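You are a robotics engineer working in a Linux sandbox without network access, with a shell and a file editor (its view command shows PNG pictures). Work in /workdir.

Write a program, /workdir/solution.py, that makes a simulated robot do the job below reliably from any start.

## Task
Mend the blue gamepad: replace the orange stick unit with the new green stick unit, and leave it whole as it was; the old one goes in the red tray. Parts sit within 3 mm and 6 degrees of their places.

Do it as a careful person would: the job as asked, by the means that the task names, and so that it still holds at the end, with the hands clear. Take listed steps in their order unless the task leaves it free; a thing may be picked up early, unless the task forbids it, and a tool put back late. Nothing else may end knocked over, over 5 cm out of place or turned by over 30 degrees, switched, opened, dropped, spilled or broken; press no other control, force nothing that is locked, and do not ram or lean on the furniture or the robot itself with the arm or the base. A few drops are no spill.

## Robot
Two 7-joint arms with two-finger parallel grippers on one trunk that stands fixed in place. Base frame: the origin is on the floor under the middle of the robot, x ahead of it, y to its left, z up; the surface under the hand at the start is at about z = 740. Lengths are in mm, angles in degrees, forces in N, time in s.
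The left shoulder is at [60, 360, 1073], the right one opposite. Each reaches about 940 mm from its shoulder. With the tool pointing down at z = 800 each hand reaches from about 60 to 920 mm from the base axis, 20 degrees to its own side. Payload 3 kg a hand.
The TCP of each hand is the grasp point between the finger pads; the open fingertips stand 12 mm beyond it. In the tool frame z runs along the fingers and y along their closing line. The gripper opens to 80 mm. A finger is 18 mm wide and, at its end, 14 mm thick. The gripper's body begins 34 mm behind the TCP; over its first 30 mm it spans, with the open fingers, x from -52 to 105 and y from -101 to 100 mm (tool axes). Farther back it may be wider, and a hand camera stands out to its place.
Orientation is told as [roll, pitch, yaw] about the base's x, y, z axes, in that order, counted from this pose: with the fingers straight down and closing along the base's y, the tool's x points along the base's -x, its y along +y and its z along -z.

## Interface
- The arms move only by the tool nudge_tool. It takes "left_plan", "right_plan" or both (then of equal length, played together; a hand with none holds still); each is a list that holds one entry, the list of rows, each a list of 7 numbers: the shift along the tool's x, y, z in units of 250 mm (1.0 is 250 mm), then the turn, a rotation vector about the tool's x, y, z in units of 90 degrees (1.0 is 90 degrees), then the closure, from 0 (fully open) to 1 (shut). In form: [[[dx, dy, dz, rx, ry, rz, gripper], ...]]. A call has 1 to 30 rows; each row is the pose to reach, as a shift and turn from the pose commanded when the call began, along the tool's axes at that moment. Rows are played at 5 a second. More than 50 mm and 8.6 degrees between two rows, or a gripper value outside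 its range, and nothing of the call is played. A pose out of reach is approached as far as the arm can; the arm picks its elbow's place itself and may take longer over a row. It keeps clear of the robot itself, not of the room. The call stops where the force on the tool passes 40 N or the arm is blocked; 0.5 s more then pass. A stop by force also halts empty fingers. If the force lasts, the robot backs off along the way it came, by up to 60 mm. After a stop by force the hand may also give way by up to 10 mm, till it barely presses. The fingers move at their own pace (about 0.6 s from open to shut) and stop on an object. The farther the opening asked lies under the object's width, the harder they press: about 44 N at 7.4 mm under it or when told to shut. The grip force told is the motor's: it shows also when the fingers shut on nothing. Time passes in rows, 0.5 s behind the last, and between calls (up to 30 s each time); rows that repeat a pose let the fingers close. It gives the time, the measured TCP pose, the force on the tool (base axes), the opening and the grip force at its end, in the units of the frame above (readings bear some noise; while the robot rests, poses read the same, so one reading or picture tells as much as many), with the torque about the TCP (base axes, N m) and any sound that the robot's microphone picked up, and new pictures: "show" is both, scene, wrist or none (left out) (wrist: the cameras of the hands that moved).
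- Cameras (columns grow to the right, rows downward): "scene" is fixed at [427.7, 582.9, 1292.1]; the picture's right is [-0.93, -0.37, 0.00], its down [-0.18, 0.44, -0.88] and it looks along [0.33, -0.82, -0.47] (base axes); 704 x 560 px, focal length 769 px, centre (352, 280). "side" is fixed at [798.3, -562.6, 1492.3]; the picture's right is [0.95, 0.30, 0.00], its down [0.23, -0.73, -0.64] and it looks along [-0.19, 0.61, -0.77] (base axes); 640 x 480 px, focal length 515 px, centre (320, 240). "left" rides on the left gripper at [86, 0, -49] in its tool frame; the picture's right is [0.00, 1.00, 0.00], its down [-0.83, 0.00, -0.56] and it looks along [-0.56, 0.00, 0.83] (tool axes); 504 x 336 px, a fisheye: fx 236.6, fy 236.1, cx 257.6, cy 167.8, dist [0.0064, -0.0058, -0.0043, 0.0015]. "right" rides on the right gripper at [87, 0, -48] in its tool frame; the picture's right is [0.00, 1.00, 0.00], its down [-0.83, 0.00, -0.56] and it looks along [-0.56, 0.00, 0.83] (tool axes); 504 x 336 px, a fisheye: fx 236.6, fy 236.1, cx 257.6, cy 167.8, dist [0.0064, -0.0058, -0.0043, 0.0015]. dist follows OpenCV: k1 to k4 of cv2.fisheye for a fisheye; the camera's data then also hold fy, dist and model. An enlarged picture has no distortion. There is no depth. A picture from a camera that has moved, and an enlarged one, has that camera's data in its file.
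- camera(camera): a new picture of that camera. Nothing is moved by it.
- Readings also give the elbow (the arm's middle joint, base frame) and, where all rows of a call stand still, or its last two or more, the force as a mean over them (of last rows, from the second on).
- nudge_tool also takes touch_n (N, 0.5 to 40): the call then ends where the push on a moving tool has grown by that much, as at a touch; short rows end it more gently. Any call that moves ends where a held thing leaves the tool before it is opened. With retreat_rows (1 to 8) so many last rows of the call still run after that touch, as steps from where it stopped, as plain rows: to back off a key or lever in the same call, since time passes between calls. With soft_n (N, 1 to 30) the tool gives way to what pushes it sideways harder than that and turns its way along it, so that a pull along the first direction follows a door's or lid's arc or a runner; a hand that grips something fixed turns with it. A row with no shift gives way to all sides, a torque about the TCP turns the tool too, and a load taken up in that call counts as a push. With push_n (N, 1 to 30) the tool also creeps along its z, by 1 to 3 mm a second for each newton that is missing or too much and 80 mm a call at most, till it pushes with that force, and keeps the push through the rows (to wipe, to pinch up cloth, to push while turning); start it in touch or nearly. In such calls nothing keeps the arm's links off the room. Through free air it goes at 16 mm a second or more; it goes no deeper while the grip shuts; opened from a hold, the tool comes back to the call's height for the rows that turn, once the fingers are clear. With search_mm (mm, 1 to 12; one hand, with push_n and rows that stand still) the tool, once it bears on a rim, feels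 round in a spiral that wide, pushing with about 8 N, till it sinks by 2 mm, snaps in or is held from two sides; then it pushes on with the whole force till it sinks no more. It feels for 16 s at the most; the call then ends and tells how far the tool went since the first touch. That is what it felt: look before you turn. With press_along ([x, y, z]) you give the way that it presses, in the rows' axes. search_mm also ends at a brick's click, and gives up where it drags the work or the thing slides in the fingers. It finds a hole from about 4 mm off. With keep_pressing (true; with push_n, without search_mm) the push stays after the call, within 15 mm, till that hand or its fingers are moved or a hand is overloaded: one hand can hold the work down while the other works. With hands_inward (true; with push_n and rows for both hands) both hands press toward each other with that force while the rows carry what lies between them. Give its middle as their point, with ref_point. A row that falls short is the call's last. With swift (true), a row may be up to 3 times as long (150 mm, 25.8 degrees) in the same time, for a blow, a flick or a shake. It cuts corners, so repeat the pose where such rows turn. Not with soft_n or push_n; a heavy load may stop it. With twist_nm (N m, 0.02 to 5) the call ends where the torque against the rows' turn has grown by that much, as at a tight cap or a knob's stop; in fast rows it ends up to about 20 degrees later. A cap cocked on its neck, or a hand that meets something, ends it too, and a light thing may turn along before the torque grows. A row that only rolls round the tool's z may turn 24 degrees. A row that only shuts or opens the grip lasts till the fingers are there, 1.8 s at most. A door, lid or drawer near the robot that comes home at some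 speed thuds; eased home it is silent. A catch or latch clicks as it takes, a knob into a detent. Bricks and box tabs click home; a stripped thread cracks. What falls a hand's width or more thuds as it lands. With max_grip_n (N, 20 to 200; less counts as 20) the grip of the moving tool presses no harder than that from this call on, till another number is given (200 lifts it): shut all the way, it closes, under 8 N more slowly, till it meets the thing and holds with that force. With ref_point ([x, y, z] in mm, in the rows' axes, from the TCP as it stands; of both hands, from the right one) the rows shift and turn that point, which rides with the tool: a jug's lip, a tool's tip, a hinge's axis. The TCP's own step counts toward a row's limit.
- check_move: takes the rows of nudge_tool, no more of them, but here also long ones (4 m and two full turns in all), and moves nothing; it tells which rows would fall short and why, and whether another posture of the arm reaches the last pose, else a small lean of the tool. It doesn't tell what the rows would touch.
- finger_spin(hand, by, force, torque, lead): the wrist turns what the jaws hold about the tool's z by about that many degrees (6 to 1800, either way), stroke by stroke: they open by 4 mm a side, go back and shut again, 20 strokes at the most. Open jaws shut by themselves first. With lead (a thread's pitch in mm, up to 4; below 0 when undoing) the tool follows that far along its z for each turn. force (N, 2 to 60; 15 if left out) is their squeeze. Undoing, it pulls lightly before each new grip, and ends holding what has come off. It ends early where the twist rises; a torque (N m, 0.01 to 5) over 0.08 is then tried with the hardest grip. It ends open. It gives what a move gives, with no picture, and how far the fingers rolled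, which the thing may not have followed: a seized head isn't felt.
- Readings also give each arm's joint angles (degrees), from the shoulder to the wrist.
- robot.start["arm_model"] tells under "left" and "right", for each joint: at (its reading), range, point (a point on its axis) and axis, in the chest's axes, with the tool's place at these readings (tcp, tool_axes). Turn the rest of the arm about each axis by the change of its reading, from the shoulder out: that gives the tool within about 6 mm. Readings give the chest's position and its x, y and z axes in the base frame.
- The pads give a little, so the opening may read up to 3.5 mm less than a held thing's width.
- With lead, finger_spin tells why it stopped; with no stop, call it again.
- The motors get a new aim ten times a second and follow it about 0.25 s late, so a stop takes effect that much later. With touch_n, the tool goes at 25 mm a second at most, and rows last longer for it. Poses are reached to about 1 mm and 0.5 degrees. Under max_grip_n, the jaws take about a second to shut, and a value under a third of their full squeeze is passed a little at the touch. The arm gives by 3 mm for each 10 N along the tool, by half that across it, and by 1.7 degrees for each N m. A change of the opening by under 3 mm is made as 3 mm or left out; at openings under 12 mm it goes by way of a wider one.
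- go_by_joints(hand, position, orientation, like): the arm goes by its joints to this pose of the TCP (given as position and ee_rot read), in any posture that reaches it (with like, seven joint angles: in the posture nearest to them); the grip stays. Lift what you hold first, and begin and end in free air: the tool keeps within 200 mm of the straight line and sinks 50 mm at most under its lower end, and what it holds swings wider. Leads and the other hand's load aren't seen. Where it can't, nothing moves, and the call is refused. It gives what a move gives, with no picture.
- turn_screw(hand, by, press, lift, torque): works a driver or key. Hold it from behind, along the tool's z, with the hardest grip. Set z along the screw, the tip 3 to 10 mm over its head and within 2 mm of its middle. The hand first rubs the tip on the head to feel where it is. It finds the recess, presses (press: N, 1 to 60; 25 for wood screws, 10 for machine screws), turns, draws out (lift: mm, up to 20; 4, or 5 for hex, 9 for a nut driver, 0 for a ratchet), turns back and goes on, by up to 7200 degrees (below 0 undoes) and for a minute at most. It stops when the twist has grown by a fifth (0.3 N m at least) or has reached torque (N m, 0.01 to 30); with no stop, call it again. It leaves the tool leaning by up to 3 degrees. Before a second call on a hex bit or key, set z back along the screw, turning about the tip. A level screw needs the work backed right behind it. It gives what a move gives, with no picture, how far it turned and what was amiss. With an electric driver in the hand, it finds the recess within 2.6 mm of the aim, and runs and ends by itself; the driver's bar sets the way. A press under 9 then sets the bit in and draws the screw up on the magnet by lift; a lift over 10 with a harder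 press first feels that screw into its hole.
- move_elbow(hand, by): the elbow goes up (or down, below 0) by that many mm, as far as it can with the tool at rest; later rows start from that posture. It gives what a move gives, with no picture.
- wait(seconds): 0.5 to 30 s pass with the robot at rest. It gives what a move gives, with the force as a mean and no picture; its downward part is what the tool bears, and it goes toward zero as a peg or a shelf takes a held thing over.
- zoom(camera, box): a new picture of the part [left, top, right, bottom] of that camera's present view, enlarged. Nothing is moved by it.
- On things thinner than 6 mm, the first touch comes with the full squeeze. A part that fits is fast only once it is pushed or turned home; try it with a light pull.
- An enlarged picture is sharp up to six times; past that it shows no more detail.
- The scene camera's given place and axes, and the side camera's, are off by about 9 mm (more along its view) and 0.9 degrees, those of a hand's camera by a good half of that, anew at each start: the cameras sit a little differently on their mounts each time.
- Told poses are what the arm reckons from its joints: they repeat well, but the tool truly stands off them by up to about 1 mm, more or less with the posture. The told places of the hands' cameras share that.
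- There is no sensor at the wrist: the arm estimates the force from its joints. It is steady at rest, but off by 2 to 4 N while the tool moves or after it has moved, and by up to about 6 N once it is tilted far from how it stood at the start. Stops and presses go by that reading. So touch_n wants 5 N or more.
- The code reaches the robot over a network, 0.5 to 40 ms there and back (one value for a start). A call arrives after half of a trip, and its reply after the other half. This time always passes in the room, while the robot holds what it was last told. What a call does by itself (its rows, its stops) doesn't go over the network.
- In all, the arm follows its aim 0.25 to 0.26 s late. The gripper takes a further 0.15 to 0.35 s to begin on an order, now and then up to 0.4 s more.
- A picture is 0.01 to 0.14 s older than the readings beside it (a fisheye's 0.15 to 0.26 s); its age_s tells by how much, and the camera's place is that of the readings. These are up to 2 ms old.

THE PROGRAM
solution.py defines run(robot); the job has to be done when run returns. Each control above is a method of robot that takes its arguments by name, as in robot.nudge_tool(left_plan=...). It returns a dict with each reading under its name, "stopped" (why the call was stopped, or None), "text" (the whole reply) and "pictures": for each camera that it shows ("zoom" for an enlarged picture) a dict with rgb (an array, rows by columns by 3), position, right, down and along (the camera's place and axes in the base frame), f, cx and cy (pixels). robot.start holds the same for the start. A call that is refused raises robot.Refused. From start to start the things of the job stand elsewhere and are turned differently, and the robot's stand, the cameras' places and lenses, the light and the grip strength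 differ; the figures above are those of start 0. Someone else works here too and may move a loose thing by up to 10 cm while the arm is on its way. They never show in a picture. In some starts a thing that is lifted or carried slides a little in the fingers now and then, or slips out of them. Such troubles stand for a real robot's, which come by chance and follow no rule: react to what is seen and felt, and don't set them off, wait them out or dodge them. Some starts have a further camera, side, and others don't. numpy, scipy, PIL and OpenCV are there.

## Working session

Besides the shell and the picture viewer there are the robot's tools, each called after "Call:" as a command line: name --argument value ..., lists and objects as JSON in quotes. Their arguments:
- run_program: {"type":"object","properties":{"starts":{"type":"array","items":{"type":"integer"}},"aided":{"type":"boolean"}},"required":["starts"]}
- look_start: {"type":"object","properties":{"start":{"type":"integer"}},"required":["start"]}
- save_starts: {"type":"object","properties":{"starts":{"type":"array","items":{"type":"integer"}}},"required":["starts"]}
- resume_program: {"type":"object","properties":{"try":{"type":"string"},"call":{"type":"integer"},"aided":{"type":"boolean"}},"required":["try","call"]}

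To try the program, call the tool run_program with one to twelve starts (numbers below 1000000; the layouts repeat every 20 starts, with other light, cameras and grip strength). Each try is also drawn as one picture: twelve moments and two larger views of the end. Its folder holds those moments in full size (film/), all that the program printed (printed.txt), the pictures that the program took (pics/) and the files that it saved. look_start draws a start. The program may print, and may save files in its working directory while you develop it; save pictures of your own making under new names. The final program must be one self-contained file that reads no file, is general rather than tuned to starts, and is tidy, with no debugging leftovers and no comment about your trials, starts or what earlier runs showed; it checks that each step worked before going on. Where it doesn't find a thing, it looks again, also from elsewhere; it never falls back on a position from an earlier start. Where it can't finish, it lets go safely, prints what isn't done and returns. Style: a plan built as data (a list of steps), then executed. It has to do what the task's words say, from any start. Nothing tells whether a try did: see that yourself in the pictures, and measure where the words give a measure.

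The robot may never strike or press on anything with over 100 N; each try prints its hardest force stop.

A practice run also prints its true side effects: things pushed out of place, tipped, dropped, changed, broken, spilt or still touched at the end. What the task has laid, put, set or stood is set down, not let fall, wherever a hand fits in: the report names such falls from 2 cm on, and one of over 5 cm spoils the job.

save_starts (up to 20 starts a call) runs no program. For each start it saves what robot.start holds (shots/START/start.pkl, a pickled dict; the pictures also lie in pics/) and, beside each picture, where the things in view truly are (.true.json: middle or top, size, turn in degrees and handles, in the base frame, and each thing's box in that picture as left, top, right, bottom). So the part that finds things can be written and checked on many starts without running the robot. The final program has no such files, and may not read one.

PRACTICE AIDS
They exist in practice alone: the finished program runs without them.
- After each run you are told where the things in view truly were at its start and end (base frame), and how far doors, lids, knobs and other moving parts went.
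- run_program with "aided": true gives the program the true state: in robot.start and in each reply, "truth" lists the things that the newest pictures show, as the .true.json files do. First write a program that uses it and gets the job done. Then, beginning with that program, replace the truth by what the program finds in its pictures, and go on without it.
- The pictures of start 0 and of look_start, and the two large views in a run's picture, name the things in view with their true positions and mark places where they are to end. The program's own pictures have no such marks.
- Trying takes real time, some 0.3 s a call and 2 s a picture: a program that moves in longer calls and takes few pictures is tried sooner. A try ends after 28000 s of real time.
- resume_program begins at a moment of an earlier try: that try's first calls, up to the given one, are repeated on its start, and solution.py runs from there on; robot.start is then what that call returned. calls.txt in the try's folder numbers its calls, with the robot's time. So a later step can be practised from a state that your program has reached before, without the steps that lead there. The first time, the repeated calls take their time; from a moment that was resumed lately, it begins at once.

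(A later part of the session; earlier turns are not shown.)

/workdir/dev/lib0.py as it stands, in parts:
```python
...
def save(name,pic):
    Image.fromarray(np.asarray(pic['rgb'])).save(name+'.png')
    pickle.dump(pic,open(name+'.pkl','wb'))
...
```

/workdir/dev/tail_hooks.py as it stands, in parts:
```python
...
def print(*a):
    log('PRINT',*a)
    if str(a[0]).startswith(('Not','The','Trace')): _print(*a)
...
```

Call:
run_program --starts '[84,85,86,87,88,89,90,91,92,93,94,95]' --aided false

```text
start 84: the program ran to its end; ended at 388 s after 394 calls; force stops 0; side effects: none; picture: runs/044_start84/film.png
truly, at the start (base frame, mm): green stick unit middle [817.0, 111.0, 761.0], turned 168.0 degrees; black thumb grip middle [676.0, -82.0, 787.0], turned -90.0 degrees; black thumb grip middle [676.0, -117.0, 787.0], turned -90.0 degrees; stick cover middle [679.0, -100.0, 771.0], turned -90.0 degrees; mend tray top [760.0, -295.0, 750.0], turned -90.0 degrees; red tray middle [760.0, -295.0, 757.0], turned -90.0 degrees; yellow cloth middle [649.0, 451.0, 763.0], its own corners [[648.0, 458.0, 741.0], [619.0, 357.0, 741.0], [632.0, 427.0, 800.0], [670.0, 569.0, 741.0]], 22% lying open; blue gamepad middle [672.0, -100.0, 760.0], turned -90.0 degrees; brown work board middle [700.0, -100.0, 762.0], turned -90.0 degrees; blue jack plug middle [788.0, -526.0, 746.0], turned -90.0 degrees
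truly, at the end (base frame, mm): green stick unit middle [676.0, -83.0, 772.0], turned 90.0 degrees; black thumb grip middle [676.0, -83.0, 787.0], turned -89.0 degrees; black thumb grip middle [676.0, -119.0, 787.0], turned -92.0 degrees; stick cover middle [679.0, -101.0, 771.0], turned -90.0 degrees; orange stick unit middle [758.0, -293.0, 765.0], turned -90.0 degrees; mend tray top [760.0, -295.0, 750.0], turned -90.0 degrees; yellow cloth middle [649.0, 451.0, 763.0], its own corners [[648.0, 458.0, 741.0], [619.0, 357.0, 741.0], [632.0, 427.0, 800.0], [670.0, 569.0, 741.0]], 22% lying open; blue patch lead middle [653.0, -628.0, 742.0]; yellow patch lead middle [678.0, -628.0, 742.0]; white patch lead middle [704.0, -628.0, 742.0]; red tray middle [760.0, -295.0, 757.0], turned -90.0 degrees; red patch lead middle [731.0, -628.0, 742.0]; blue jack plug middle [788.0, -526.0, 746.0], turned -90.0 degrees; green patch lead middle [758.0, -628.0, 742.0]; yellow jack plug middle [816.0, -544.0, 746.0], turned -90.0 degrees
The gamepad is mended.

start 85: the program ran to its end; ended at 366 s after 328 calls; force stops 0; side effects: none; picture: runs/044_start85/film.png
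truly, at the start (base frame, mm): green stick unit middle [660.0, 113.0, 761.0], turned -145.0 degrees; black thumb grip middle [626.0, 18.0, 787.0], turned -90.0 degrees; black thumb grip middle [626.0, -17.0, 787.0], turned -90.0 degrees; stick cover middle [629.0, 0.0, 771.0], turned -90.0 degrees; mend tray top [710.0, -195.0, 750.0], turned -90.0 degrees; red tray middle [710.0, -195.0, 757.0], turned -90.0 degrees; blue gamepad middle [622.0, 0.0, 760.0], turned -90.0 degrees; blue jack plug middle [738.0, -426.0, 746.0], turned -90.0 degrees; brown work board middle [650.0, 0.0, 762.0], turned -90.0 degrees; yellow jack plug middle [766.0, -444.0, 746.0], turned -90.0 degrees; yellow patch lead middle [629.0, -528.0, 742.0]; blue patch lead middle [604.0, -528.0, 742.0]; white patch lead middle [654.0, -528.0, 742.0]; white jack plug middle [794.0, -462.0, 746.0], turned -90.0 degrees; red patch lead middle [681.0, -528.0, 742.0]; green patch lead middle [708.0, -528.0, 742.0]
truly, at the end (base frame, mm): green stick unit middle [626.0, 17.0, 772.0], turned -90.0 degrees; black thumb grip middle [625.0, 17.0, 787.0], turned -87.0 degrees; black thumb grip middle [626.0, -18.0, 787.0], turned -89.0 degrees; stick cover middle [629.0, 0.0, 771.0], turned -90.0 degrees; orange stick unit middle [707.0, -194.0, 765.0], turned -90.0 degrees; mend tray top [710.0, -195.0, 750.0], turned -90.0 degrees; yellow cloth middle [599.0, 552.0, 763.0], its own corners [[597.0, 558.0, 741.0], [569.0, 457.0, 741.0], [581.0, 527.0, 800.0], [620.0, 670.0, 741.0]], 22% lying open; blue patch lead middle [604.0, -528.0, 742.0]; yellow patch lead middle [629.0, -528.0, 742.0]; white patch lead middle [654.0, -528.0, 742.0]; red patch lead middle [681.0, -528.0, 742.0]; green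 patch lead middle [708.0, -528.0, 742.0]; blue jack plug middle [738.0, -426.0, 746.0], turned -90.0 degrees; yellow jack plug middle [766.0, -444.0, 746.0], turned -90.0 degrees; white jack plug middle [794.0, -462.0, 746.0], turned -90.0 degrees; red tray middle [710.0, -195.0, 757.0], turned -90.0 degrees
The gamepad is mended.

start 86: the program ran to its end; ended at 398 s after 357 calls; force stops 0; side effects: none; picture: runs/044_start86/film.png
truly, at the start (base frame, mm): green stick unit middle [777.0, 193.0, 761.0], turned 45.0 degrees; black thumb grip middle [626.0, 68.0, 787.0], turned -90.0 degrees; black thumb grip middle [626.0, 33.0, 787.0], turned -90.0 degrees; stick cover middle [629.0, 50.0, 771.0], turned -90.0 degrees; mend tray top [710.0, -145.0, 750.0], turned -90.0 degrees; red tray middle [710.0, -145.0, 757.0], turned -90.0 degrees; blue gamepad middle [622.0, 50.0, 760.0], turned -90.0 degrees; blue jack plug middle [738.0, -376.0, 746.0], turned -90.0 degrees; brown work board middle [650.0, 50.0, 762.0], turned -90.0 degrees; yellow jack plug middle [766.0, -394.0, 746.0], turned -90.0 degrees; blue patch lead middle [604.0, -478.0, 742.0]; yellow patch lead middle [629.0, -478.0, 742.0]; white patch lead middle [654.0, -478.0, 742.0]; red patch lead middle [681.0, -478.0, 742.0]; white jack plug middle [794.0, -412.0, 746.0], turned -90.0 degrees; green patch lead middle [708.0, -478.0, 742.0]
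truly, at the end (base frame, mm): green stick unit middle [626.0, 67.0, 772.0], turned 90.0 degrees; black thumb grip middle [626.0, 66.0, 787.0], turned -89.0 degrees; black thumb grip middle [627.0, 32.0, 787.0], turned -89.0 degrees; stick cover middle [630.0, 49.0, 771.0], turned -90.0 degrees; orange stick unit middle [707.0, -145.0, 765.0], turned -90.0 degrees; mend tray top [710.0, -145.0, 750.0], turned -90.0 degrees; blue patch lead middle [604.0, -478.0, 742.0]; yellow patch lead middle [629.0, -478.0, 742.0]; white patch lead middle [654.0, -478.0, 742.0]; yellow cloth middle [599.0, 602.0, 763.0], its own corners [[597.0, 608.0, 741.0], [569.0, 507.0, 741.0], [581.0, 577.0, 800.0], [620.0, 720.0, 741.0]], 22% lying open; red patch lead middle [681.0, -478.0, 742.0]; green patch lead middle [708.0, -478.0, 742.0]; blue jack plug middle [738.0, -376.0, 746.0], turned -90.0 degrees; yellow jack plug middle [766.0, -394.0, 746.0], turned -90.0 degrees; blue jack plug middle [738.0, -580.0, 746.0], turned -90.0 degrees; white jack plug middle [794.0, -412.0, 746.0], turned -90.0 degrees
The gamepad is mended.

start 87: the program ran to its end; ended at 399 s after 377 calls; force stops 0; side effects: none; picture: runs/044_start87/film.png
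truly, at the start (base frame, mm): green stick unit middle [755.0, 105.0, 763.0], turned 45.0 degrees; black thumb grip middle [626.0, -82.0, 787.0], turned -90.0 degrees; black thumb grip middle [626.0, -117.0, 787.0], turned -90.0 degrees; stick cover middle [629.0, -100.0, 771.0], turned -90.0 degrees; mend tray top [710.0, -295.0, 750.0], turned -90.0 degrees; red tray middle [710.0, -295.0, 757.0], turned -90.0 degrees; yellow cloth middle [599.0, 451.0, 763.0], its own corners [[598.0, 458.0, 741.0], [569.0, 357.0, 741.0], [582.0, 427.0, 800.0], [620.0, 569.0, 741.0]], 22% lying open; blue gamepad middle [622.0, -100.0, 760.0], turned -90.0 degrees; brown work board middle [650.0, -100.0, 762.0], turned -90.0 degrees; blue jack plug middle [738.0, -526.0, 746.0], turned -90.0 degrees; blue patch lead middle [603.0, -628.0, 742.0]; yellow patch lead middle [628.0, -628.0, 742.0]; yellow jack plug middle [766.0, -544.0, 746.0], turned -90.0 degrees; white patch lead middle [654.0, -628.0, 742.0]; red patch lead middle [681.0, -628.0, 742.0]; green patch lead middle [708.0, -628.0, 742.0]
truly, at the end (base frame, mm): green stick unit middle [626.0, -83.0, 772.0], turned 90.0 degrees; black thumb grip middle [626.0, -83.0, 787.0], turned -92.0 degrees; black thumb grip middle [626.0, -118.0, 787.0], turned -90.0 degrees; stick cover middle [629.0, -100.0, 771.0], turned -90.0 degrees; orange stick unit middle [708.0, -293.0, 765.0], turned -90.0 degrees; mend tray top [710.0, -295.0, 750.0], turned -90.0 degrees; yellow cloth middle [599.0, 451.0, 763.0], its own corners [[598.0, 458.0, 741.0], [569.0, 357.0, 741.0], [582.0, 427.0, 800.0], [620.0, 569.0, 741.0]], 22% lying open; blue patch lead middle [603.0, -628.0, 742.0]; yellow patch lead middle [628.0, -628.0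, 742.0]; red tray middle [710.0, -295.0, 757.0], turned -90.0 degrees; white patch lead middle [654.0, -628.0, 742.0]; blue jack plug middle [738.0, -526.0, 746.0], turned -90.0 degrees; red patch lead middle [681.0, -628.0, 742.0]; green patch lead middle [708.0, -628.0, 742.0]; yellow jack plug middle [766.0, -544.0, 746.0], turned -90.0 degrees; white jack plug middle [794.0, -562.0, 746.0], turned -90.0 degrees
The gamepad is mended.

start 88: the program ran to its end; ended at 376 s after 330 calls; force stops 0; side effects: none; picture: runs/044_start88/film.png
truly, at the start (base frame, mm): green stick unit middle [698.0, 62.0, 761.0], turned 86.0 degrees; black thumb grip middle [626.0, 68.0, 787.0], turned -90.0 degrees; black thumb grip middle [626.0, 33.0, 787.0], turned -90.0 degrees; stick cover middle [629.0, 50.0, 771.0], turned -90.0 degrees; mend tray top [710.0, -145.0, 750.0], turned -90.0 degrees; red tray middle [710.0, -145.0, 757.0], turned -90.0 degrees; blue gamepad middle [622.0, 50.0, 760.0], turned -90.0 degrees; brown work board middle [650.0, 50.0, 762.0], turned -90.0 degrees; blue jack plug middle [738.0, -376.0, 746.0], turned -90.0 degrees; blue patch lead middle [603.0, -478.0, 742.0]; yellow patch lead middle [628.0, -478.0, 742.0]; yellow cloth middle [599.0, 601.0, 763.0], its own corners [[598.0, 608.0, 741.0], [569.0, 507.0, 741.0], [582.0, 577.0, 800.0], [620.0, 719.0, 741.0]], 22% lying open; white patch lead middle [654.0, -478.0, 742.0]; yellow jack plug middle [766.0, -394.0, 746.0], turned -90.0 degrees; red patch lead middle [681.0, -478.0, 742.0]; green patch lead middle [708.0, -478.0, 742.0]
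truly, at the end (base frame, mm): green stick unit middle [626.0, 67.0, 772.0], turned 90.0 degrees; black thumb grip middle [626.0, 67.0, 787.0], turned -89.0 degrees; black thumb grip middle [626.0, 33.0, 787.0], turned -90.0 degrees; stick cover middle [629.0, 50.0, 771.0], turned -90.0 degrees; orange stick unit middle [707.0, -145.0, 765.0], turned -90.0 degrees; mend tray top [710.0, -145.0, 750.0], turned -90.0 degrees; blue patch lead middle [603.0, -478.0, 742.0]; yellow patch lead middle [628.0, -478.0, 742.0]; white patch lead middle [654.0, -478.0, 742.0]; yellow cloth middle [599.0, 601.0, 763.0], its own corners [[598.0, 608.0, 741.0], [569.0, 507.0, 741.0], [582.0, 577.0, 800.0], [620.0, 719.0, 741.0]], 22% lying open; red patch lead middle [681.0, -478.0, 742.0]; green patch lead middle [708.0, -478.0, 742.0]; blue jack plug middle [738.0, -376.0, 746.0], turned -90.0 degrees; yellow jack plug middle [766.0, -394.0, 746.0], turned -90.0 degrees; blue jack plug middle [738.0, -580.0, 746.0], turned -90.0 degrees; white jack plug middle [794.0, -412.0, 746.0], turned -90.0 degrees
The gamepad is mended.

start 89: the program ran to its end; ended at 388 s after 372 calls; force stops 0; side effects: none; picture: runs/044_start89/film.png
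truly, at the start (base frame, mm): green stick unit middle [739.0, 257.0, 761.0], turned -125.0 degrees; black thumb grip middle [726.0, 68.0, 787.0], turned -90.0 degrees; black thumb grip middle [726.0, 33.0, 787.0], turned -90.0 degrees; stick cover middle [729.0, 50.0, 771.0], turned -90.0 degrees; mend tray top [810.0, -145.0, 750.0], turned -90.0 degrees; blue gamepad middle [722.0, 50.0, 760.0], turned -90.0 degrees; red tray middle [810.0, -145.0, 757.0], turned -90.0 degrees; brown work board middle [750.0, 50.0, 762.0], turned -90.0 degrees
truly, at the end (base frame, mm): green stick unit middle [725.0, 66.0, 772.0], turned -90.0 degrees; black thumb grip middle [725.0, 66.0, 787.0], turned -82.0 degrees; black thumb grip middle [726.0, 32.0, 787.0], turned -99.0 degrees; stick cover middle [728.0, 49.0, 771.0], turned -90.0 degrees; orange stick unit middle [806.0, -144.0, 765.0], turned -90.0 degrees; mend tray top [810.0, -145.0, 750.0], turned -90.0 degrees; blue patch lead middle [704.0, -478.0, 742.0]; yellow patch lead middle [729.0, -478.0, 742.0]; yellow cloth middle [699.0, 602.0, 763.0], its own corners [[697.0, 608.0, 741.0], [669.0, 507.0, 741.0], [681.0, 577.0, 800.0], [720.0, 720.0, 741.0]], 22% lying open; white patch lead middle [754.0, -478.0, 742.0]; red patch lead middle [781.0, -478.0, 742.0]; green patch lead middle [808.0, -478.0, 742.0]; blue jack plug middle [838.0, -376.0, 746.0], turned -90.0 degrees
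The gamepad is mended.

start 90: the program ran to its end; ended at 396 s after 343 calls; force stops 0; side effects: none; picture: runs/044_start90/film.png
truly, at the start (base frame, mm): green stick unit middle [839.0, 188.0, 759.0], turned -17.0 degrees; black thumb grip middle [676.0, 18.0, 787.0], turned -90.0 degrees; black thumb grip middle [676.0, -17.0, 787.0], turned -90.0 degrees; stick cover middle [679.0, 0.0, 771.0], turned -90.0 degrees; mend tray top [760.0, -195.0, 750.0], turned -90.0 degrees; red tray middle [760.0, -195.0, 757.0], turned -90.0 degrees; blue gamepad middle [672.0, 0.0, 760.0], turned -90.0 degrees; brown work board middle [700.0, 0.0, 762.0], turned -90.0 degrees; blue jack plug middle [788.0, -426.0, 746.0], turned -90.0 degrees; blue patch lead middle [654.0, -528.0, 742.0]; yellow patch lead middle [679.0, -528.0, 742.0]
truly, at the end (base frame, mm): green stick unit middle [675.0, 17.0, 772.0], turned -90.0 degrees; black thumb grip middle [675.0, 17.0, 787.0], turned -90.0 degrees; black thumb grip middle [676.0, -18.0, 787.0], turned -91.0 degrees; stick cover middle [678.0, -1.0, 771.0], turned -90.0 degrees; orange stick unit middle [757.0, -192.0, 765.0], turned -90.0 degrees; mend tray top [760.0, -195.0, 750.0], turned -90.0 degrees; yellow cloth middle [649.0, 552.0, 763.0], its own corners [[647.0, 558.0, 741.0], [619.0, 457.0, 741.0], [631.0, 527.0, 800.0], [670.0, 670.0, 741.0]], 22% lying open; blue patch lead middle [654.0, -528.0, 742.0]; yellow patch lead middle [679.0, -528.0, 742.0]; white patch lead middle [704.0, -528.0, 742.0]; red patch lead middle [731.0, -528.0, 742.0]; green patch lead middle [758.0, -528.0, 742.0]; blue jack plug middle [788.0, -426.0, 746.0], turned -90.0 degrees; yellow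 jack plug middle [816.0, -444.0, 746.0], turned -90.0 degrees; red tray middle [760.0, -195.0, 757.0], turned -90.0 degrees; white jack plug middle [844.0, -462.0, 746.0], turned -90.0 degrees
The gamepad is mended.

start 91: the program ran to its end; ended at 393 s after 381 calls; force stops 0; side effects: none; picture: runs/044_start91/film.png
truly, at the start (base frame, mm): green stick unit middle [727.0, 182.0, 761.0], turned -130.0 degrees; black thumb grip middle [676.0, 68.0, 787.0], turned -90.0 degrees; black thumb grip middle [676.0, 33.0, 787.0], turned -90.0 degrees; stick cover middle [679.0, 50.0, 771.0], turned -90.0 degrees; mend tray top [760.0, -145.0, 750.0], turned -90.0 degrees; blue gamepad middle [672.0, 50.0, 760.0], turned -90.0 degrees; brown work board middle [700.0, 50.0, 762.0], turned -90.0 degrees; red tray middle [760.0, -145.0, 757.0], turned -90.0 degrees; blue gamepad leaflet middle [945.0, 32.0, 873.0], turned -90.0 degrees; yellow cloth middle [649.0, 602.0, 763.0], its own corners [[647.0, 608.0, 741.0], [619.0, 507.0, 741.0], [631.0, 577.0, 800.0], [670.0, 720.0, 741.0]], 22% lying open
truly, at the end (base frame, mm): green stick unit middle [676.0, 68.0, 772.0], turned -90.0 degrees; black thumb grip middle [676.0, 68.0, 787.0], turned -92.0 degrees; black thumb grip middle [676.0, 32.0, 787.0], turned -89.0 degrees; stick cover middle [679.0, 50.0, 771.0], turned -90.0 degrees; orange stick unit middle [757.0, -144.0, 765.0], turned -90.0 degrees; mend tray top [760.0, -145.0, 750.0], turned -90.0 degrees; blue patch lead middle [654.0, -478.0, 742.0]; yellow patch lead middle [679.0, -478.0, 742.0]; yellow cloth middle [649.0, 602.0, 763.0], its own corners [[647.0, 608.0, 741.0], [619.0, 507.0, 741.0], [631.0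, 577.0, 800.0], [670.0, 720.0, 741.0]], 22% lying open; white patch lead middle [704.0, -478.0, 742.0]; red patch lead middle [731.0, -478.0, 742.0]; green patch lead middle [758.0, -478.0, 742.0]; blue jack plug middle [788.0, -376.0, 746.0], turned -90.0 degrees; yellow jack plug middle [816.0, -394.0, 746.0], turned -90.0 degrees; blue jack plug middle [788.0, -580.0, 746.0], turned -90.0 degrees; yellow jack plug middle [816.0, -562.0, 746.0], turned -90.0 degrees
The gamepad is mended.

start 92: the program ran to its end; ended at 376 s after 334 calls; force stops 0; side effects: none; picture: runs/044_start92/film.png
truly, at the start (base frame, mm): green stick unit middle [722.0, -137.0, 761.0], turned -173.0 degrees; black thumb grip middle [626.0, -82.0, 787.0], turned -90.0 degrees; black thumb grip middle [626.0, -117.0, 787.0], turned -90.0 degrees; stick cover middle [629.0, -100.0, 771.0], turned -90.0 degrees; mend tray top [710.0, -295.0, 750.0], turned -90.0 degrees; red tray middle [710.0, -295.0, 757.0], turned -90.0 degrees; blue gamepad middle [622.0, -100.0, 760.0], turned -90.0 degrees; blue patch lead middle [604.0, -628.0, 742.0]; blue jack plug middle [738.0, -526.0, 746.0], turned -90.0 degrees; yellow patch lead middle [629.0, -628.0, 742.0]; brown work board middle [650.0, -100.0, 762.0], turned -90.0 degrees
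truly, at the end (base frame, mm): green stick unit middle [627.0, -82.0, 772.0], turned 90.0 degrees; black thumb grip middle [627.0, -83.0, 787.0], turned -91.0 degrees; black thumb grip middle [627.0, -118.0, 787.0], turned -89.0 degrees; stick cover middle [629.0, -100.0, 771.0], turned -90.0 degrees; orange stick unit middle [708.0, -291.0, 765.0], turned -90.0 degrees; mend tray top [710.0, -295.0, 750.0], turned -90.0 degrees; yellow cloth middle [599.0, 452.0, 763.0], its own corners [[597.0, 458.0, 741.0], [569.0, 357.0, 741.0], [582.0, 427.0, 800.0], [620.0, 570.0, 741.0]], 22% lying open; blue patch lead middle [604.0, -628.0, 742.0]; yellow patch lead middle [629.0, -628.0, 742.0]; red tray middle [710.0, -295.0, 757.0], turned -90.0 degrees; white patch lead middle [654.0, -628.0, 742.0]; blue jack plug middle [738.0, -526.0, 746.0], turned -90.0 degrees; red patch lead middle [681.0, -628.0, 742.0]; green patch lead middle [708.0, -628.0, 742.0]; yellow jack plug middle [766.0, -544.0, 746.0], turned -90.0 degrees; white jack plug middle [795.0, -562.0, 746.0], turned -90.0 degrees
The gamepad is mended.

start 93: the program ran to its end; ended at 367 s after 328 calls; force stops 0; side effects: none; picture: runs/044_start93/film.png
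truly, at the start (base frame, mm): green stick unit middle [706.0, 32.0, 761.0], turned 74.0 degrees; black thumb grip middle [626.0, -32.0, 787.0], turned -90.0 degrees; black thumb grip middle [626.0, -67.0, 787.0], turned -90.0 degrees; stick cover middle [629.0, -50.0, 771.0], turned -90.0 degrees; mend tray top [710.0, -245.0, 750.0], turned -90.0 degrees; blue gamepad middle [622.0, -50.0, 760.0], turned -90.0 degrees; brown work board middle [650.0, -50.0, 762.0], turned -90.0 degrees; red tray middle [710.0, -245.0, 757.0], turned -90.0 degrees
truly, at the end (base frame, mm): green stick unit middle [625.0, -33.0, 772.0], turned 90.0 degrees; black thumb grip middle [625.0, -33.0, 787.0], turned -90.0 degrees; black thumb grip middle [626.0, -68.0, 787.0], turned -92.0 degrees; stick cover middle [628.0, -50.0, 771.0], turned -90.0 degrees; orange stick unit middle [708.0, -243.0, 765.0], turned -90.0 degrees; mend tray top [710.0, -245.0, 750.0], turned -90.0 degrees; yellow cloth middle [599.0, 501.0, 763.0], its own corners [[598.0, 508.0, 741.0], [569.0, 407.0, 741.0], [582.0, 477.0, 800.0], [620.0, 619.0, 741.0]], 22% lying open; blue patch lead middle [603.0, -578.0, 742.0]; yellow patch lead middle [628.0, -578.0, 742.0]; white patch lead middle [654.0, -578.0, 742.0]; red patch lead middle [681.0, -578.0, 742.0]; blue jack plug middle [738.0, -476.0, 746.0], turned -90.0 degrees; green patch lead middle [708.0, -578.0, 742.0]; red tray middle [710.0, -245.0, 757.0], turned -90.0 degrees; yellow jack plug middle [766.0, -494.0, 746.0], turned -90.0 degrees; white jack plug middle [794.0, -512.0, 746.0], turned -90.0 degrees
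The gamepad is mended.

start 94: the program ran to its end; ended at 376 s after 328 calls; force stops 0; side effects: none; picture: runs/044_start94/film.png
truly, at the start (base frame, mm): green stick unit middle [738.0, 61.0, 761.0], turned 27.0 degrees; black thumb grip middle [626.0, 68.0, 787.0], turned -90.0 degrees; black thumb grip middle [626.0, 33.0, 787.0], turned -90.0 degrees; stick cover middle [629.0, 50.0, 771.0], turned -90.0 degrees; mend tray top [710.0, -145.0, 750.0], turned -90.0 degrees; blue gamepad middle [622.0, 50.0, 760.0], turned -90.0 degrees; red tray middle [710.0, -145.0, 757.0], turned -90.0 degrees; brown work board middle [650.0, 50.0, 762.0], turned -90.0 degrees; blue jack plug middle [738.0, -376.0, 746.0], turned -90.0 degrees; blue patch lead middle [604.0, -478.0, 742.0]; yellow patch lead middle [629.0, -478.0, 742.0]; yellow jack plug middle [766.0, -394.0, 746.0], turned -90.0 degrees; white patch lead middle [654.0, -478.0, 742.0]; red patch lead middle [681.0, -478.0, 742.0]; green patch lead middle [708.0, -478.0, 742.0]; white jack plug middle [794.0, -412.0, 746.0], turned -90.0 degrees
truly, at the end (base frame, mm): green stick unit middle [625.0, 67.0, 772.0], turned 90.0 degrees; black thumb grip middle [626.0, 67.0, 787.0], turned -90.0 degrees; black thumb grip middle [626.0, 32.0, 787.0], turned -89.0 degrees; stick cover middle [629.0, 50.0, 771.0], turned -90.0 degrees; orange stick unit middle [707.0, -143.0, 765.0], turned -90.0 degrees; mend tray top [710.0, -145.0, 750.0], turned -90.0 degrees; blue patch lead middle [604.0, -478.0, 742.0]; yellow patch lead middle [629.0, -478.0, 742.0]; white patch lead middle [654.0, -478.0, 742.0]; yellow cloth middle [599.0, 602.0, 763.0], its own corners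 [[597.0, 608.0, 741.0], [569.0, 507.0, 741.0], [581.0, 577.0, 800.0], [620.0, 720.0, 741.0]], 22% lying open; red patch lead middle [681.0, -478.0, 742.0]; green patch lead middle [708.0, -478.0, 742.0]; blue jack plug middle [738.0, -376.0, 746.0], turned -90.0 degrees; yellow jack plug middle [766.0, -394.0, 746.0], turned -90.0 degrees; blue jack plug middle [738.0, -580.0, 746.0], turned -90.0 degrees; white jack plug middle [794.0, -412.0, 746.0], turned -90.0 degrees
The gamepad is mended.

start 95: the program ran to its end; ended at 388 s after 345 calls; force stops 0; side effects: none; picture: runs/044_start95/film.png
truly, at the start (base frame, mm): green stick unit middle [793.0, 99.0, 758.0], turned -50.0 degrees; black thumb grip middle [626.0, 18.0, 787.0], turned -90.0 degrees; black thumb grip middle [626.0, -17.0, 787.0], turned -90.0 degrees; stick cover middle [629.0, 0.0, 771.0], turned -90.0 degrees; mend tray top [710.0, -195.0, 750.0], turned -90.0 degrees; red tray middle [710.0, -195.0, 757.0], turned -90.0 degrees; blue gamepad middle [622.0, 0.0, 760.0], turned -90.0 degrees; brown work board middle [650.0, 0.0, 762.0], turned -90.0 degrees; yellow cloth middle [599.0, 552.0, 763.0], its own corners [[597.0, 558.0, 741.0], [569.0, 457.0, 741.0], [581.0, 527.0, 800.0], [620.0, 670.0, 741.0]], 22% lying open; blue jack plug middle [738.0, -426.0, 746.0], turned -90.0 degrees; yellow jack plug middle [766.0, -444.0, 746.0], turned -90.0 degrees; blue gamepad leaflet middle [920.0, 64.0, 873.0], turned -89.0 degrees; blue patch lead middle [604.0, -528.0, 742.0]; yellow patch lead middle [629.0, -528.0, 742.0]; white patch lead middle [654.0, -528.0, 742.0]; red patch lead middle [681.0, -528.0, 742.0]
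truly, at the end (base frame, mm): green stick unit middle [626.0, 18.0, 772.0], turned -90.0 degrees; black thumb grip middle [626.0, 18.0, 787.0], turned -90.0 degrees; black thumb grip middle [626.0, -18.0, 787.0], turned -90.0 degrees; stick cover middle [629.0, 0.0, 771.0], turned -90.0 degrees; orange stick unit middle [709.0, -191.0, 765.0], turned -89.0 degrees; mend tray top [710.0, -195.0, 750.0], turned -90.0 degrees; yellow cloth middle [599.0, 552.0, 763.0], its own corners [[597.0, 558.0, 741.0], [569.0, 457.0, 741.0], [581.0, 527.0, 800.0], [620.0, 670.0, 741.0]], 22% lying open; blue patch lead middle [604.0, -528.0, 742.0]; yellow patch lead middle [629.0, -528.0, 742.0]; white patch lead middle [654.0, -528.0, 742.0]; red patch lead middle [681.0, -528.0, 742.0]; green patch lead middle [708.0, -528.0, 742.0]; blue jack plug middle [738.0, -426.0, 746.0], turned -90.0 degrees; yellow jack plug middle [766.0, -444.0, 746.0], turned -90.0 degrees; white jack plug middle [794.0, -462.0, 746.0], turned -90.0 degrees; red tray middle [710.0, -195.0, 757.0], turned -90.0 degrees
The gamepad is mended.
```

```bash
cd /workdir && for d in runs/044_*; do echo "$d: $(tr '\n' '|' < $d/printed.txt)"; done; ls runs/044_start84 runs/044_start84/film; grep -h -o "heard:[^\"]*" runs/044_*/calls.txt | sort | uniq -c | head; head -5 runs/044_start84/calls.txt | cut -c1-300
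```

```text
runs/044_start84: The gamepad is mended.|
runs/044_start85: The gamepad is mended.|
runs/044_start86: The gamepad is mended.|
runs/044_start87: The gamepad is mended.|
runs/044_start88: The gamepad is mended.|
runs/044_start89: The gamepad is mended.|
runs/044_start90: The gamepad is mended.|
runs/044_start91: The gamepad is mended.|
runs/044_start92: The gamepad is mended.|
runs/044_start93: The gamepad is mended.|
runs/044_start94: The gamepad is mended.|
runs/044_start95: The gamepad is mended.|
runs/044_start84:
calls.txt
film
film.png
pics
printed.txt
solution.py

runs/044_start84/film:
00_0s.png
01_29s.png
02_47s.png
03_70s.png
04_91s.png
05_118s.png
06_141s.png
07_181s.png
08_216s.png
09_271s.png
10_319s.png
11_388s.png
1 0.9 s move_elbow
2 3.4 s nudge_tool
3 4.2 s move_elbow
4 7.0 s nudge_tool
5 8.0 s wait
```

View /workdir/runs/044_start84/film.png

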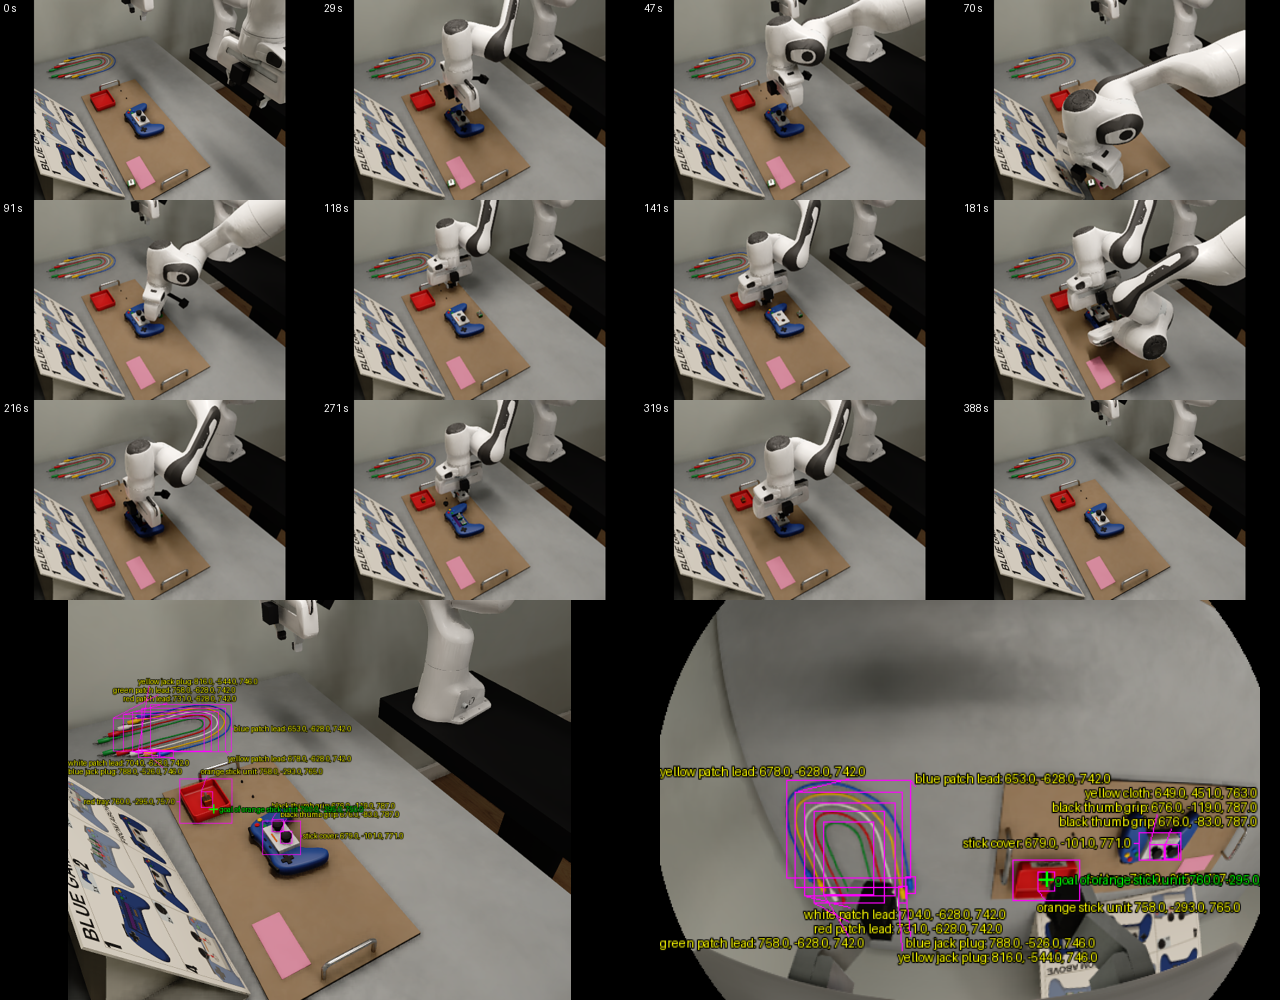

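```bash
cd /workdir && ls pics dev | head -150; ls runs/044_start84/pics | head -100 | tr '\n' ' '
```

```text
dev:
G1.json
G2.json
G4.json
G6.json
G7.json
ba0.py
blind.py
cal.py
calib.py
cams.pkl
core.py
drops.py
elbow.py
elbow2.py
f1.py
f2.py
g1.py
g2.py
g3.py
g4.py
g5.py
g6.py
g7.py
gaineval.py
geo.py
gripmap.py
handle.py
hitreg.py
ideval.py
idshow.py
idt.py
jb.py
jolt.py
lean.py
lib0.py
maps.sh
mont.py
none.py
nook.py
nooksum.sh
o1.py
ortho.py
outl.py
pm.py
prom.py
shove.py
slides.py
slideval.py
smoke.py
snap.py
stick.py
sumlog.py
t1.py
tail_hooks.py
thumbs.py
vis.py

pics:
all_left.png
all_right.png
all_scene.png
m1.png
m2.png
m3.png
m4.png
s5.png
t.png
t1.png
t2.png
000_left.json 000_left.png 000_right.json 000_right.png 000_scene.json 000_scene.png 000_side.json 000_side.png 007_right.json 007_right.png 010_zoom.json 010_zoom.png 014_zoom.json 014_zoom.png 017_zoom.json 017_zoom.png 021_zoom.json 021_zoom.png 025_zoom.json 025_zoom.png 030_right.json 030_right.png 032_zoom.json 032_zoom.png 034_zoom.json 034_zoom.png 041_zoom.json 041_zoom.png 044_zoom.json 044_zoom.png 048_zoom.json 048_zoom.png 053_zoom.json 053_zoom.png 057_zoom.json 057_zoom.png 071_zoom.json 071_zoom.png 087_zoom.json 087_zoom.png 093_zoom.json 093_zoom.png 101_zoom.json 101_zoom.png 144_zoom.json 144_zoom.png 154_zoom.json 154_zoom.png 159_zoom.json 159_zoom.png 167_zoom.json 167_zoom.png 172_zoom.json 172_zoom.png 181_zoom.json 181_zoom.png 186_zoom.json 186_zoom.png 194_zoom.json 194_zoom.png 198_zoom.json 198_zoom.png 212_zoom.json 212_zoom.png 225_zoom.json 225_zoom.png 231_zoom.json 231_zoom.png 238_zoom.json 238_zoom.png 242_zoom.json 242_zoom.png 244_zoom.json 244_zoom.png 249_zoom.json 249_zoom.png 258_zoom.json 258_zoom.png 263_right.json 263_right.png 265_zoom.json 265_zoom.png 273_zoom.json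 273_zoom.png 277_zoom.json 277_zoom.png 285_zoom.json 285_zoom.png 290_zoom.json 290_zoom.png 294_zoom.json 294_zoom.png 301_zoom.json 301_zoom.png 306_zoom.json 306_zoom.png 311_zoom.json 311_zoom.png 319_zoom.json 319_zoom.png 
```

```bash
cd /workdir && python3 - <<'E'
from PIL import Image, ImageDraw
import glob,os
def sheet(run,out,lo,hi):
    fs=[f for f in sorted(glob.glob(f'runs/{run}/pics/*_zoom.png')) if lo<=int(os.path.basename(f)[:3])<=hi]
    S=320; C=5; R=(len(fs)+C-1)//C
    im=Image.new('RGB',(S*C,S*R))
    for i,f in enumerate(fs):
        a=Image.open(f).convert('RGB').resize((S,S)); ImageDraw.Draw(a).text((4,4),os.path.basename(f),fill=(255,255,0)); im.paste(a,(i%C*S,i//C*S))
    im.save(out); print(im.size)
sheet('044_start84','pics/sym84.png',230,335)
E
```

```text
(1600, 1280)
```

View /workdir/pics/sym84.png

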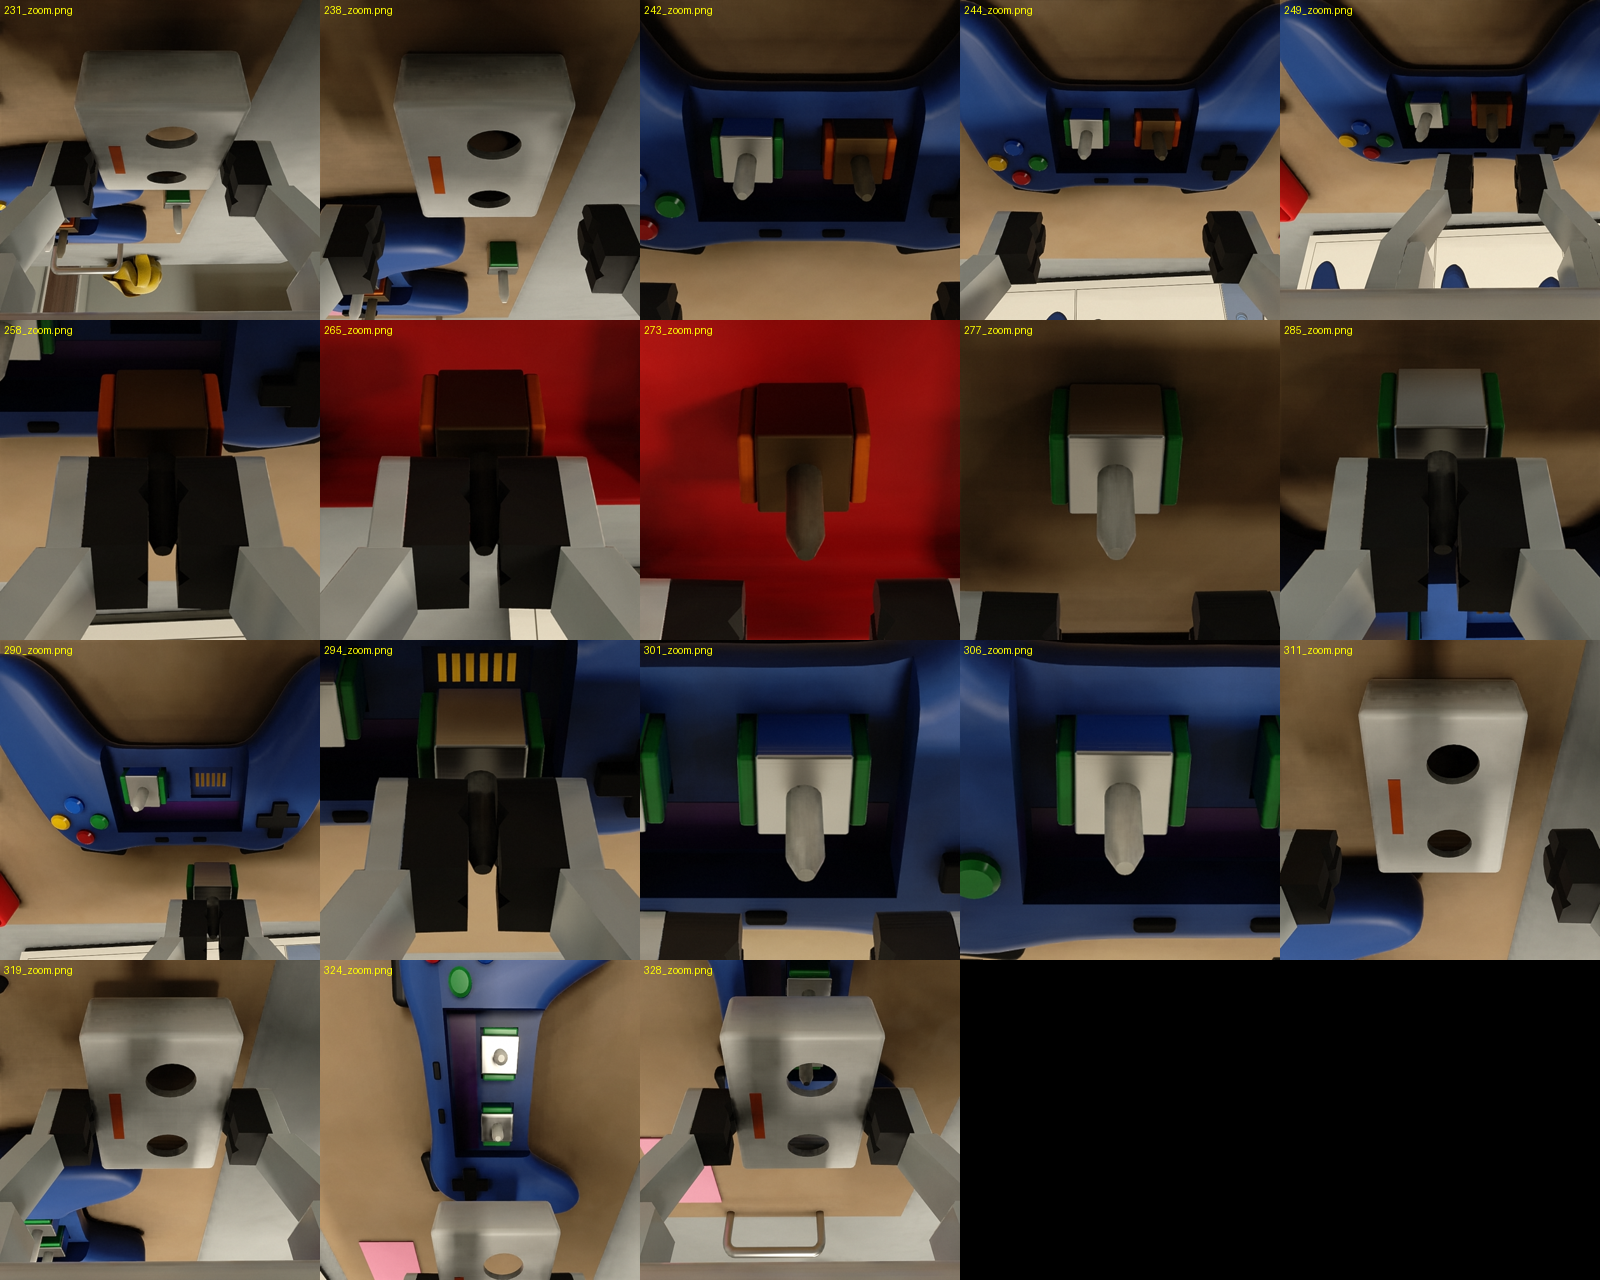

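```bash
cd /workdir && ls -d runs/*start{9,29,49,69,89} 2>/dev/null; grep -n -E "=====|max_grip_n|touch_n=7|held" runs/041_start69/log.txt | cut -c1-170 | sed -n 1,140p
```

```text
runs/010_start9
runs/020_start29
runs/025_start29
runs/026_start9
runs/030_start49
runs/041_start69
runs/042_start49
runs/044_start89
18:===== new unit board
45:#56 t79 l 1 [738.5 257.5 776.8] y-35p0 err [0.1 0.1 0. ] 0.1 F [0 0 0] E [ 348  336 1225] o 4.8 g 31.7 max_grip_n=45 
48:     fit 0.97/77 [739.1 257.1 788.7] y145.1 t2.0 held [-0.8 -0.   0.1][  3.   0. 180.]  0.1s
49:     fit 1.00/73 [738.3 257.6 789.3] y145.1 t0.7 held [ 0.1 -0.1 -0.5][  1.   0. 180.]  0.1s
52:     fit 0.96/76 [645.2  50.5 789. ] y179.6 t0.3 held [-0.7 -0.1 -0.1][  -3.   -0. -180.]  0.1s
53:     fit 1.00/76 [645.3  50.5 788.9] y179.7 t0.4 held [-0.8 -0.   0. ][  4.   0. 180.]  0.1s
55:#67 t89 l 3 [644.   50.9 775. ] y0p-2 err [0.6 0.2 2. ] 0.3 F [-1  1  5] E [ 305  232 1246] o 4.8 g 31.7 touch_n=7 
60:===== right thumb grip board
67:#115 t108 r 1 [726.4  32.8 795.8] y90p0 err [0.4 0.3 0.1] 0.1 F [ 0 -2  2] E [ 343 -211 1142] o 18.8 g 3.1 max_grip_n=45 
71:     fit 0.63/59 [726.   32.3 831.2] y0.5 t0.9 held [-0.2 -0.   0.1][ 1.  1. 90.]  0.1s
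72:     fit 0.38/60 [726.   31.6 826. ] y0.5 t1.0 held [0.5 0.1 5.3][ 1.  1. 90.]  0.1s
75:     fit 0.98/59 [ 664.1 -165.2  775.1] y0.1 t0.2 held [-0.3 -0.   0.2][ 1.  1. 90.]  0.1s
76:     fit 1.00/59 [ 664.1 -165.3  775.1] y0.1 t0.3 held [-0.2 -0.   0.2][ 1.  1. 90.]  0.1s
78:#127 t119 r 3 [ 664.3 -165.6  762.3] y90p-1 err [-0.1  0.7  1. ] 0.1 F [ 0 -1  3] E [ 327 -299 1251] o 19.0 g 3.1 touch_n=7 
83:===== left thumb grip board
89:#139 t131 r 1 [726.1  68.  795.7] y90p0 err [ 0.  -0.   0.2] 0.1 F [1 1 0] E [ 339 -194 1106] o 18.8 g 2.7 max_grip_n=45 
93:     fit 0.90/59 [725.9  68.7 831.7] y-0.1 t0.6 held [-0.6  0.   0.2][ 0.  0. 90.]  0.1s
94:     fit 0.85/59 [725.9  68.1 832. ] y-0.1 t0.9 held [-0.   0.  -0.1][ 1.  1. 90.]  0.1s
97:     fit 0.83/59 [734.2 -74.8 775.3] y0.0 t0.2 held [-0.6  0.   0.2][ 0.  0. 90.]  0.1s
98:     fit 0.30/60 [734.1 -74.8 770.6] y0.0 t0.6 held [-0.6  0.1  4.9][ 1.  1. 90.]  0.1s
100:#151 t141 r 3 [734.5 -76.  762.3] y90p-1 err [0.2 0.1 0.9] 0.3 F [-1 -1  3] E [ 354 -262 1175] o 18.8 g 2.5 touch_n=7 
105:===== cover board
121:#174 t177 r 1 [729.2  50.4 787.4] y90p-15 err [-0.  -0.5 -0.1] 0.1 F [-1 -3  1] E [ 340 -209 1148] o 43.4 g 32.2 max_grip_n=45 
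128:     fit 0.89/283 [729.7  50.2 822. ] y-0.1 t0.1 held [-0.1 -0.   0.8][12. 12. 89.]  0.1s
129:     fit 0.27/293 [729.7  50.9 819. ] y-0.1 t1.4 held [-0.  0.  4.][13. 13. 89.]  0.1s
132:     fit 0.95/283 [663.5 -79.3 782.9] y-0.1 t0.0 held [-0.2 -0.   0.9][12. 12. 90.]  0.1s
133:     fit 0.25/293 [663.5 -78.7 779.9] y-0.1 t1.5 held [-0. -0.  4.][13. 13. 89.]  0.1s
135:#190 t195 r 3 [662.4 -79.6 770.4] y90p-15 err [0.4 0.1 2.1] 0.1 F [-1 -2  3] E [ 322 -264 1243] o 43.4 g 31.6 touch_n=7 
144:===== old unit tray
151:#208 t214 r 1 [726.1  68.  787.4] y0p0 err [-0.3 -0.2 -0.2] 0.1 F [ 0 -1  1] E [ 321 -165 1096] o 4.8 g 31.6 max_grip_n=45 
155:     fit 0.96/76 [726.2  68.  824.6] y-0.8 t2.2 held [-0.2  0.  -1. ][-0.  2.  1.]  0.1s
156:     fit 0.95/75 [726.4  68.  824.5] y-0.7 t2.3 held [-0.4  0.  -0.9][-0.  2.  1.]  0.1s
160:     fit 0.97/74 [ 803.7 -145.1  805.4] y0.1 t1.3 held [ 0.4  0.  -1.5][-0.  1.  1.]  0.1s
161:     fit 0.99/74 [ 804.3 -145.1  805. ] y0.1 t0.8 held [-0.2  0.  -1.1][-0.  1.  1.]  0.1s
163:#222 t227 r 6 [ 804.5 -144.9  777.6] y1p-1 err [-0.3  0.   2.6] 0.3 F [ 2 -1  1] E [ 356 -234 1129] o 4.8 g 31.7 touch_n=7 ['stopped in row 7 (right hand): touch']
168:===== new unit home
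174:#234 t239 r 1 [645.8  51.  776.8] y-0p0 err [0.2 0.2 0.1] 0.2 F [ 1 -2  1] E [ 275 -145 1193] o 4.8 g 32.1 max_grip_n=45 
177:     fit 1.00/80 [645.2  50.9 788.4] y-180.0 t0.0 held [ 0.6 -0.1 -0.2][ -0.  -0. 180.]  0.1s
178:     fit 1.00/79 [645.6  50.9 788.2] y180.0 t0.7 held [ 0.2 -0.1  0. ][  1.  -0. 180.]  0.1s
184:     fit 0.99/79 [727.   68.3 803.4] y179.3 t0.5 held [ 0.2 -0.  -0.1][  -1.   -0. -180.]  0.1s
185:     fit 1.00/80 [726.6  68.3 803.5] y179.4 t0.2 held [ 0.6 -0.  -0.2][  -0.   -0. -180.]  0.1s
187:#249 t250 r 4 [726.4  68.  785.8] y0p-1 err [-0.1 -0.2  2.1] 0.2 F [ 0 -1  1] E [ 325 -171 1103] o 4.8 g 32.0 touch_n=7 ['stopped in row 5 (right hand): touch']
196:===== cover home
203:#266 t269 r 1 [662.8 -79.1 771.2] y90p0 err [-0.1  0.4  0.1] 0.1 F [-1 -2  1] E [ 321 -252 1237] o 43.4 g 32.2 max_grip_n=45 
206:     fit 0.99/330 [663.  -79.  783.3] y-0.2 t0.0 held [ 0.3 -0.  -0.3][-0. -0. 90.]  0.1s
207:     fit 0.99/330 [663.  -79.  783.3] y-0.2 t0.0 held [ 0.3 -0.  -0.3][-0. -0. 90.]  0.1s
213:     fit 0.99/330 [729.5  50.5 821.3] y-0.2 t0.3 held [ 0.2 -0.  -0.2][-0. -0. 90.]  0.1s
214:     fit 0.70/327 [729.7  50.6 821. ] y-0.5 t0.6 held [ 0.1 -0.2  0.1][ 1.  0. 90.]  0.1s
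216:#281 t283 r 9 [729.6  50.4 783.8] y90p0 err [0.1 0.3 3.6] 0.1 F [ 1 -1  1] E [ 339 -195 1115] o 43.4 g 32.5 touch_n=7 ['stopped in row 10 (right hand): touch']
230:===== left thumb grip home
237:#303 t309 r 1 [734.8 -76.2 763.7] y90p0 err [-0.1  0.   0. ] 0.4 F [ 0 -1  0] E [ 349 -248 1176] o 19.0 g 2.8 max_grip_n=45 
240:     fit 0.78/59 [735.1 -75.7 775.7] y-0.0 t1.1 held [-0.3 -0.  -0. ][ 1.  1. 89.]  0.1s
241:     fit 0.37/60 [735.1 -76.1 772.3] y-0.0 t0.7 held [0.1 0.  3.4][ 0.  0. 89.]  0.1s
247:     fit 0.80/59 [726.   67.6 811.2] y0.4 t0.2 held [-0.4  0.   0. ][ 1.  1. 89.]  0.1s
248:     fit 0.34/65 [726.   67.7 804.3] y0.4 t0.2 held [-0.3 -0.   6.9][ 1.  1. 89.]  0.1s
250:#318 t322 r 4 [725.7  67.2 793.9] y90p-1 err [ 0.1 -0.   2. ] 0.3 F [0 0 1] E [ 337 -192 1111] o 20.2 g 6.7 touch_n=7 ['stopped in row 5 (right hand): touch']
264:===== right thumb grip home
271:#340 t348 r 1 [ 664.1 -165.3  763.6] y90p0 err [ 0.1 -0.3 -0.1] 0.1 F [ 1 -2  0] E [ 325 -292 1252] o 19.0 g 3.0 max_grip_n=45 
274:     fit 0.83/59 [ 664.  -165.2  775.5] y0.2 t1.5 held [-0.5  0.1 -0. ][ 1.  1. 90.]  0.1s
275:     fit 0.81/59 [ 664.  -165.6  775.7] y0.2 t1.5 held [-0.1  0.1 -0.2][ 1.  1. 90.]  0.1s
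281:     fit 0.83/60 [726.2  33.  811.7] y0.5 t0.1 held [-0.7  0.1  0.1][ 1.  1. 90.]  0.1s
282:     fit 0.32/60 [726.2  32.9 806.8] y0.5 t0.2 held [-0.5  0.1  5. ][ 1.  1. 90.]  0.1s
284:#355 t362 r 4 [726.1  31.8 794.2] y90p-2 err [0.4 0.3 1. ] 0.2 F [ 1 -1  0] E [ 341 -211 1146] o 18.8 g 3.1 touch_n=7 ['stopped in row 5 (right hand): touch']
304:===== old unit tray
```

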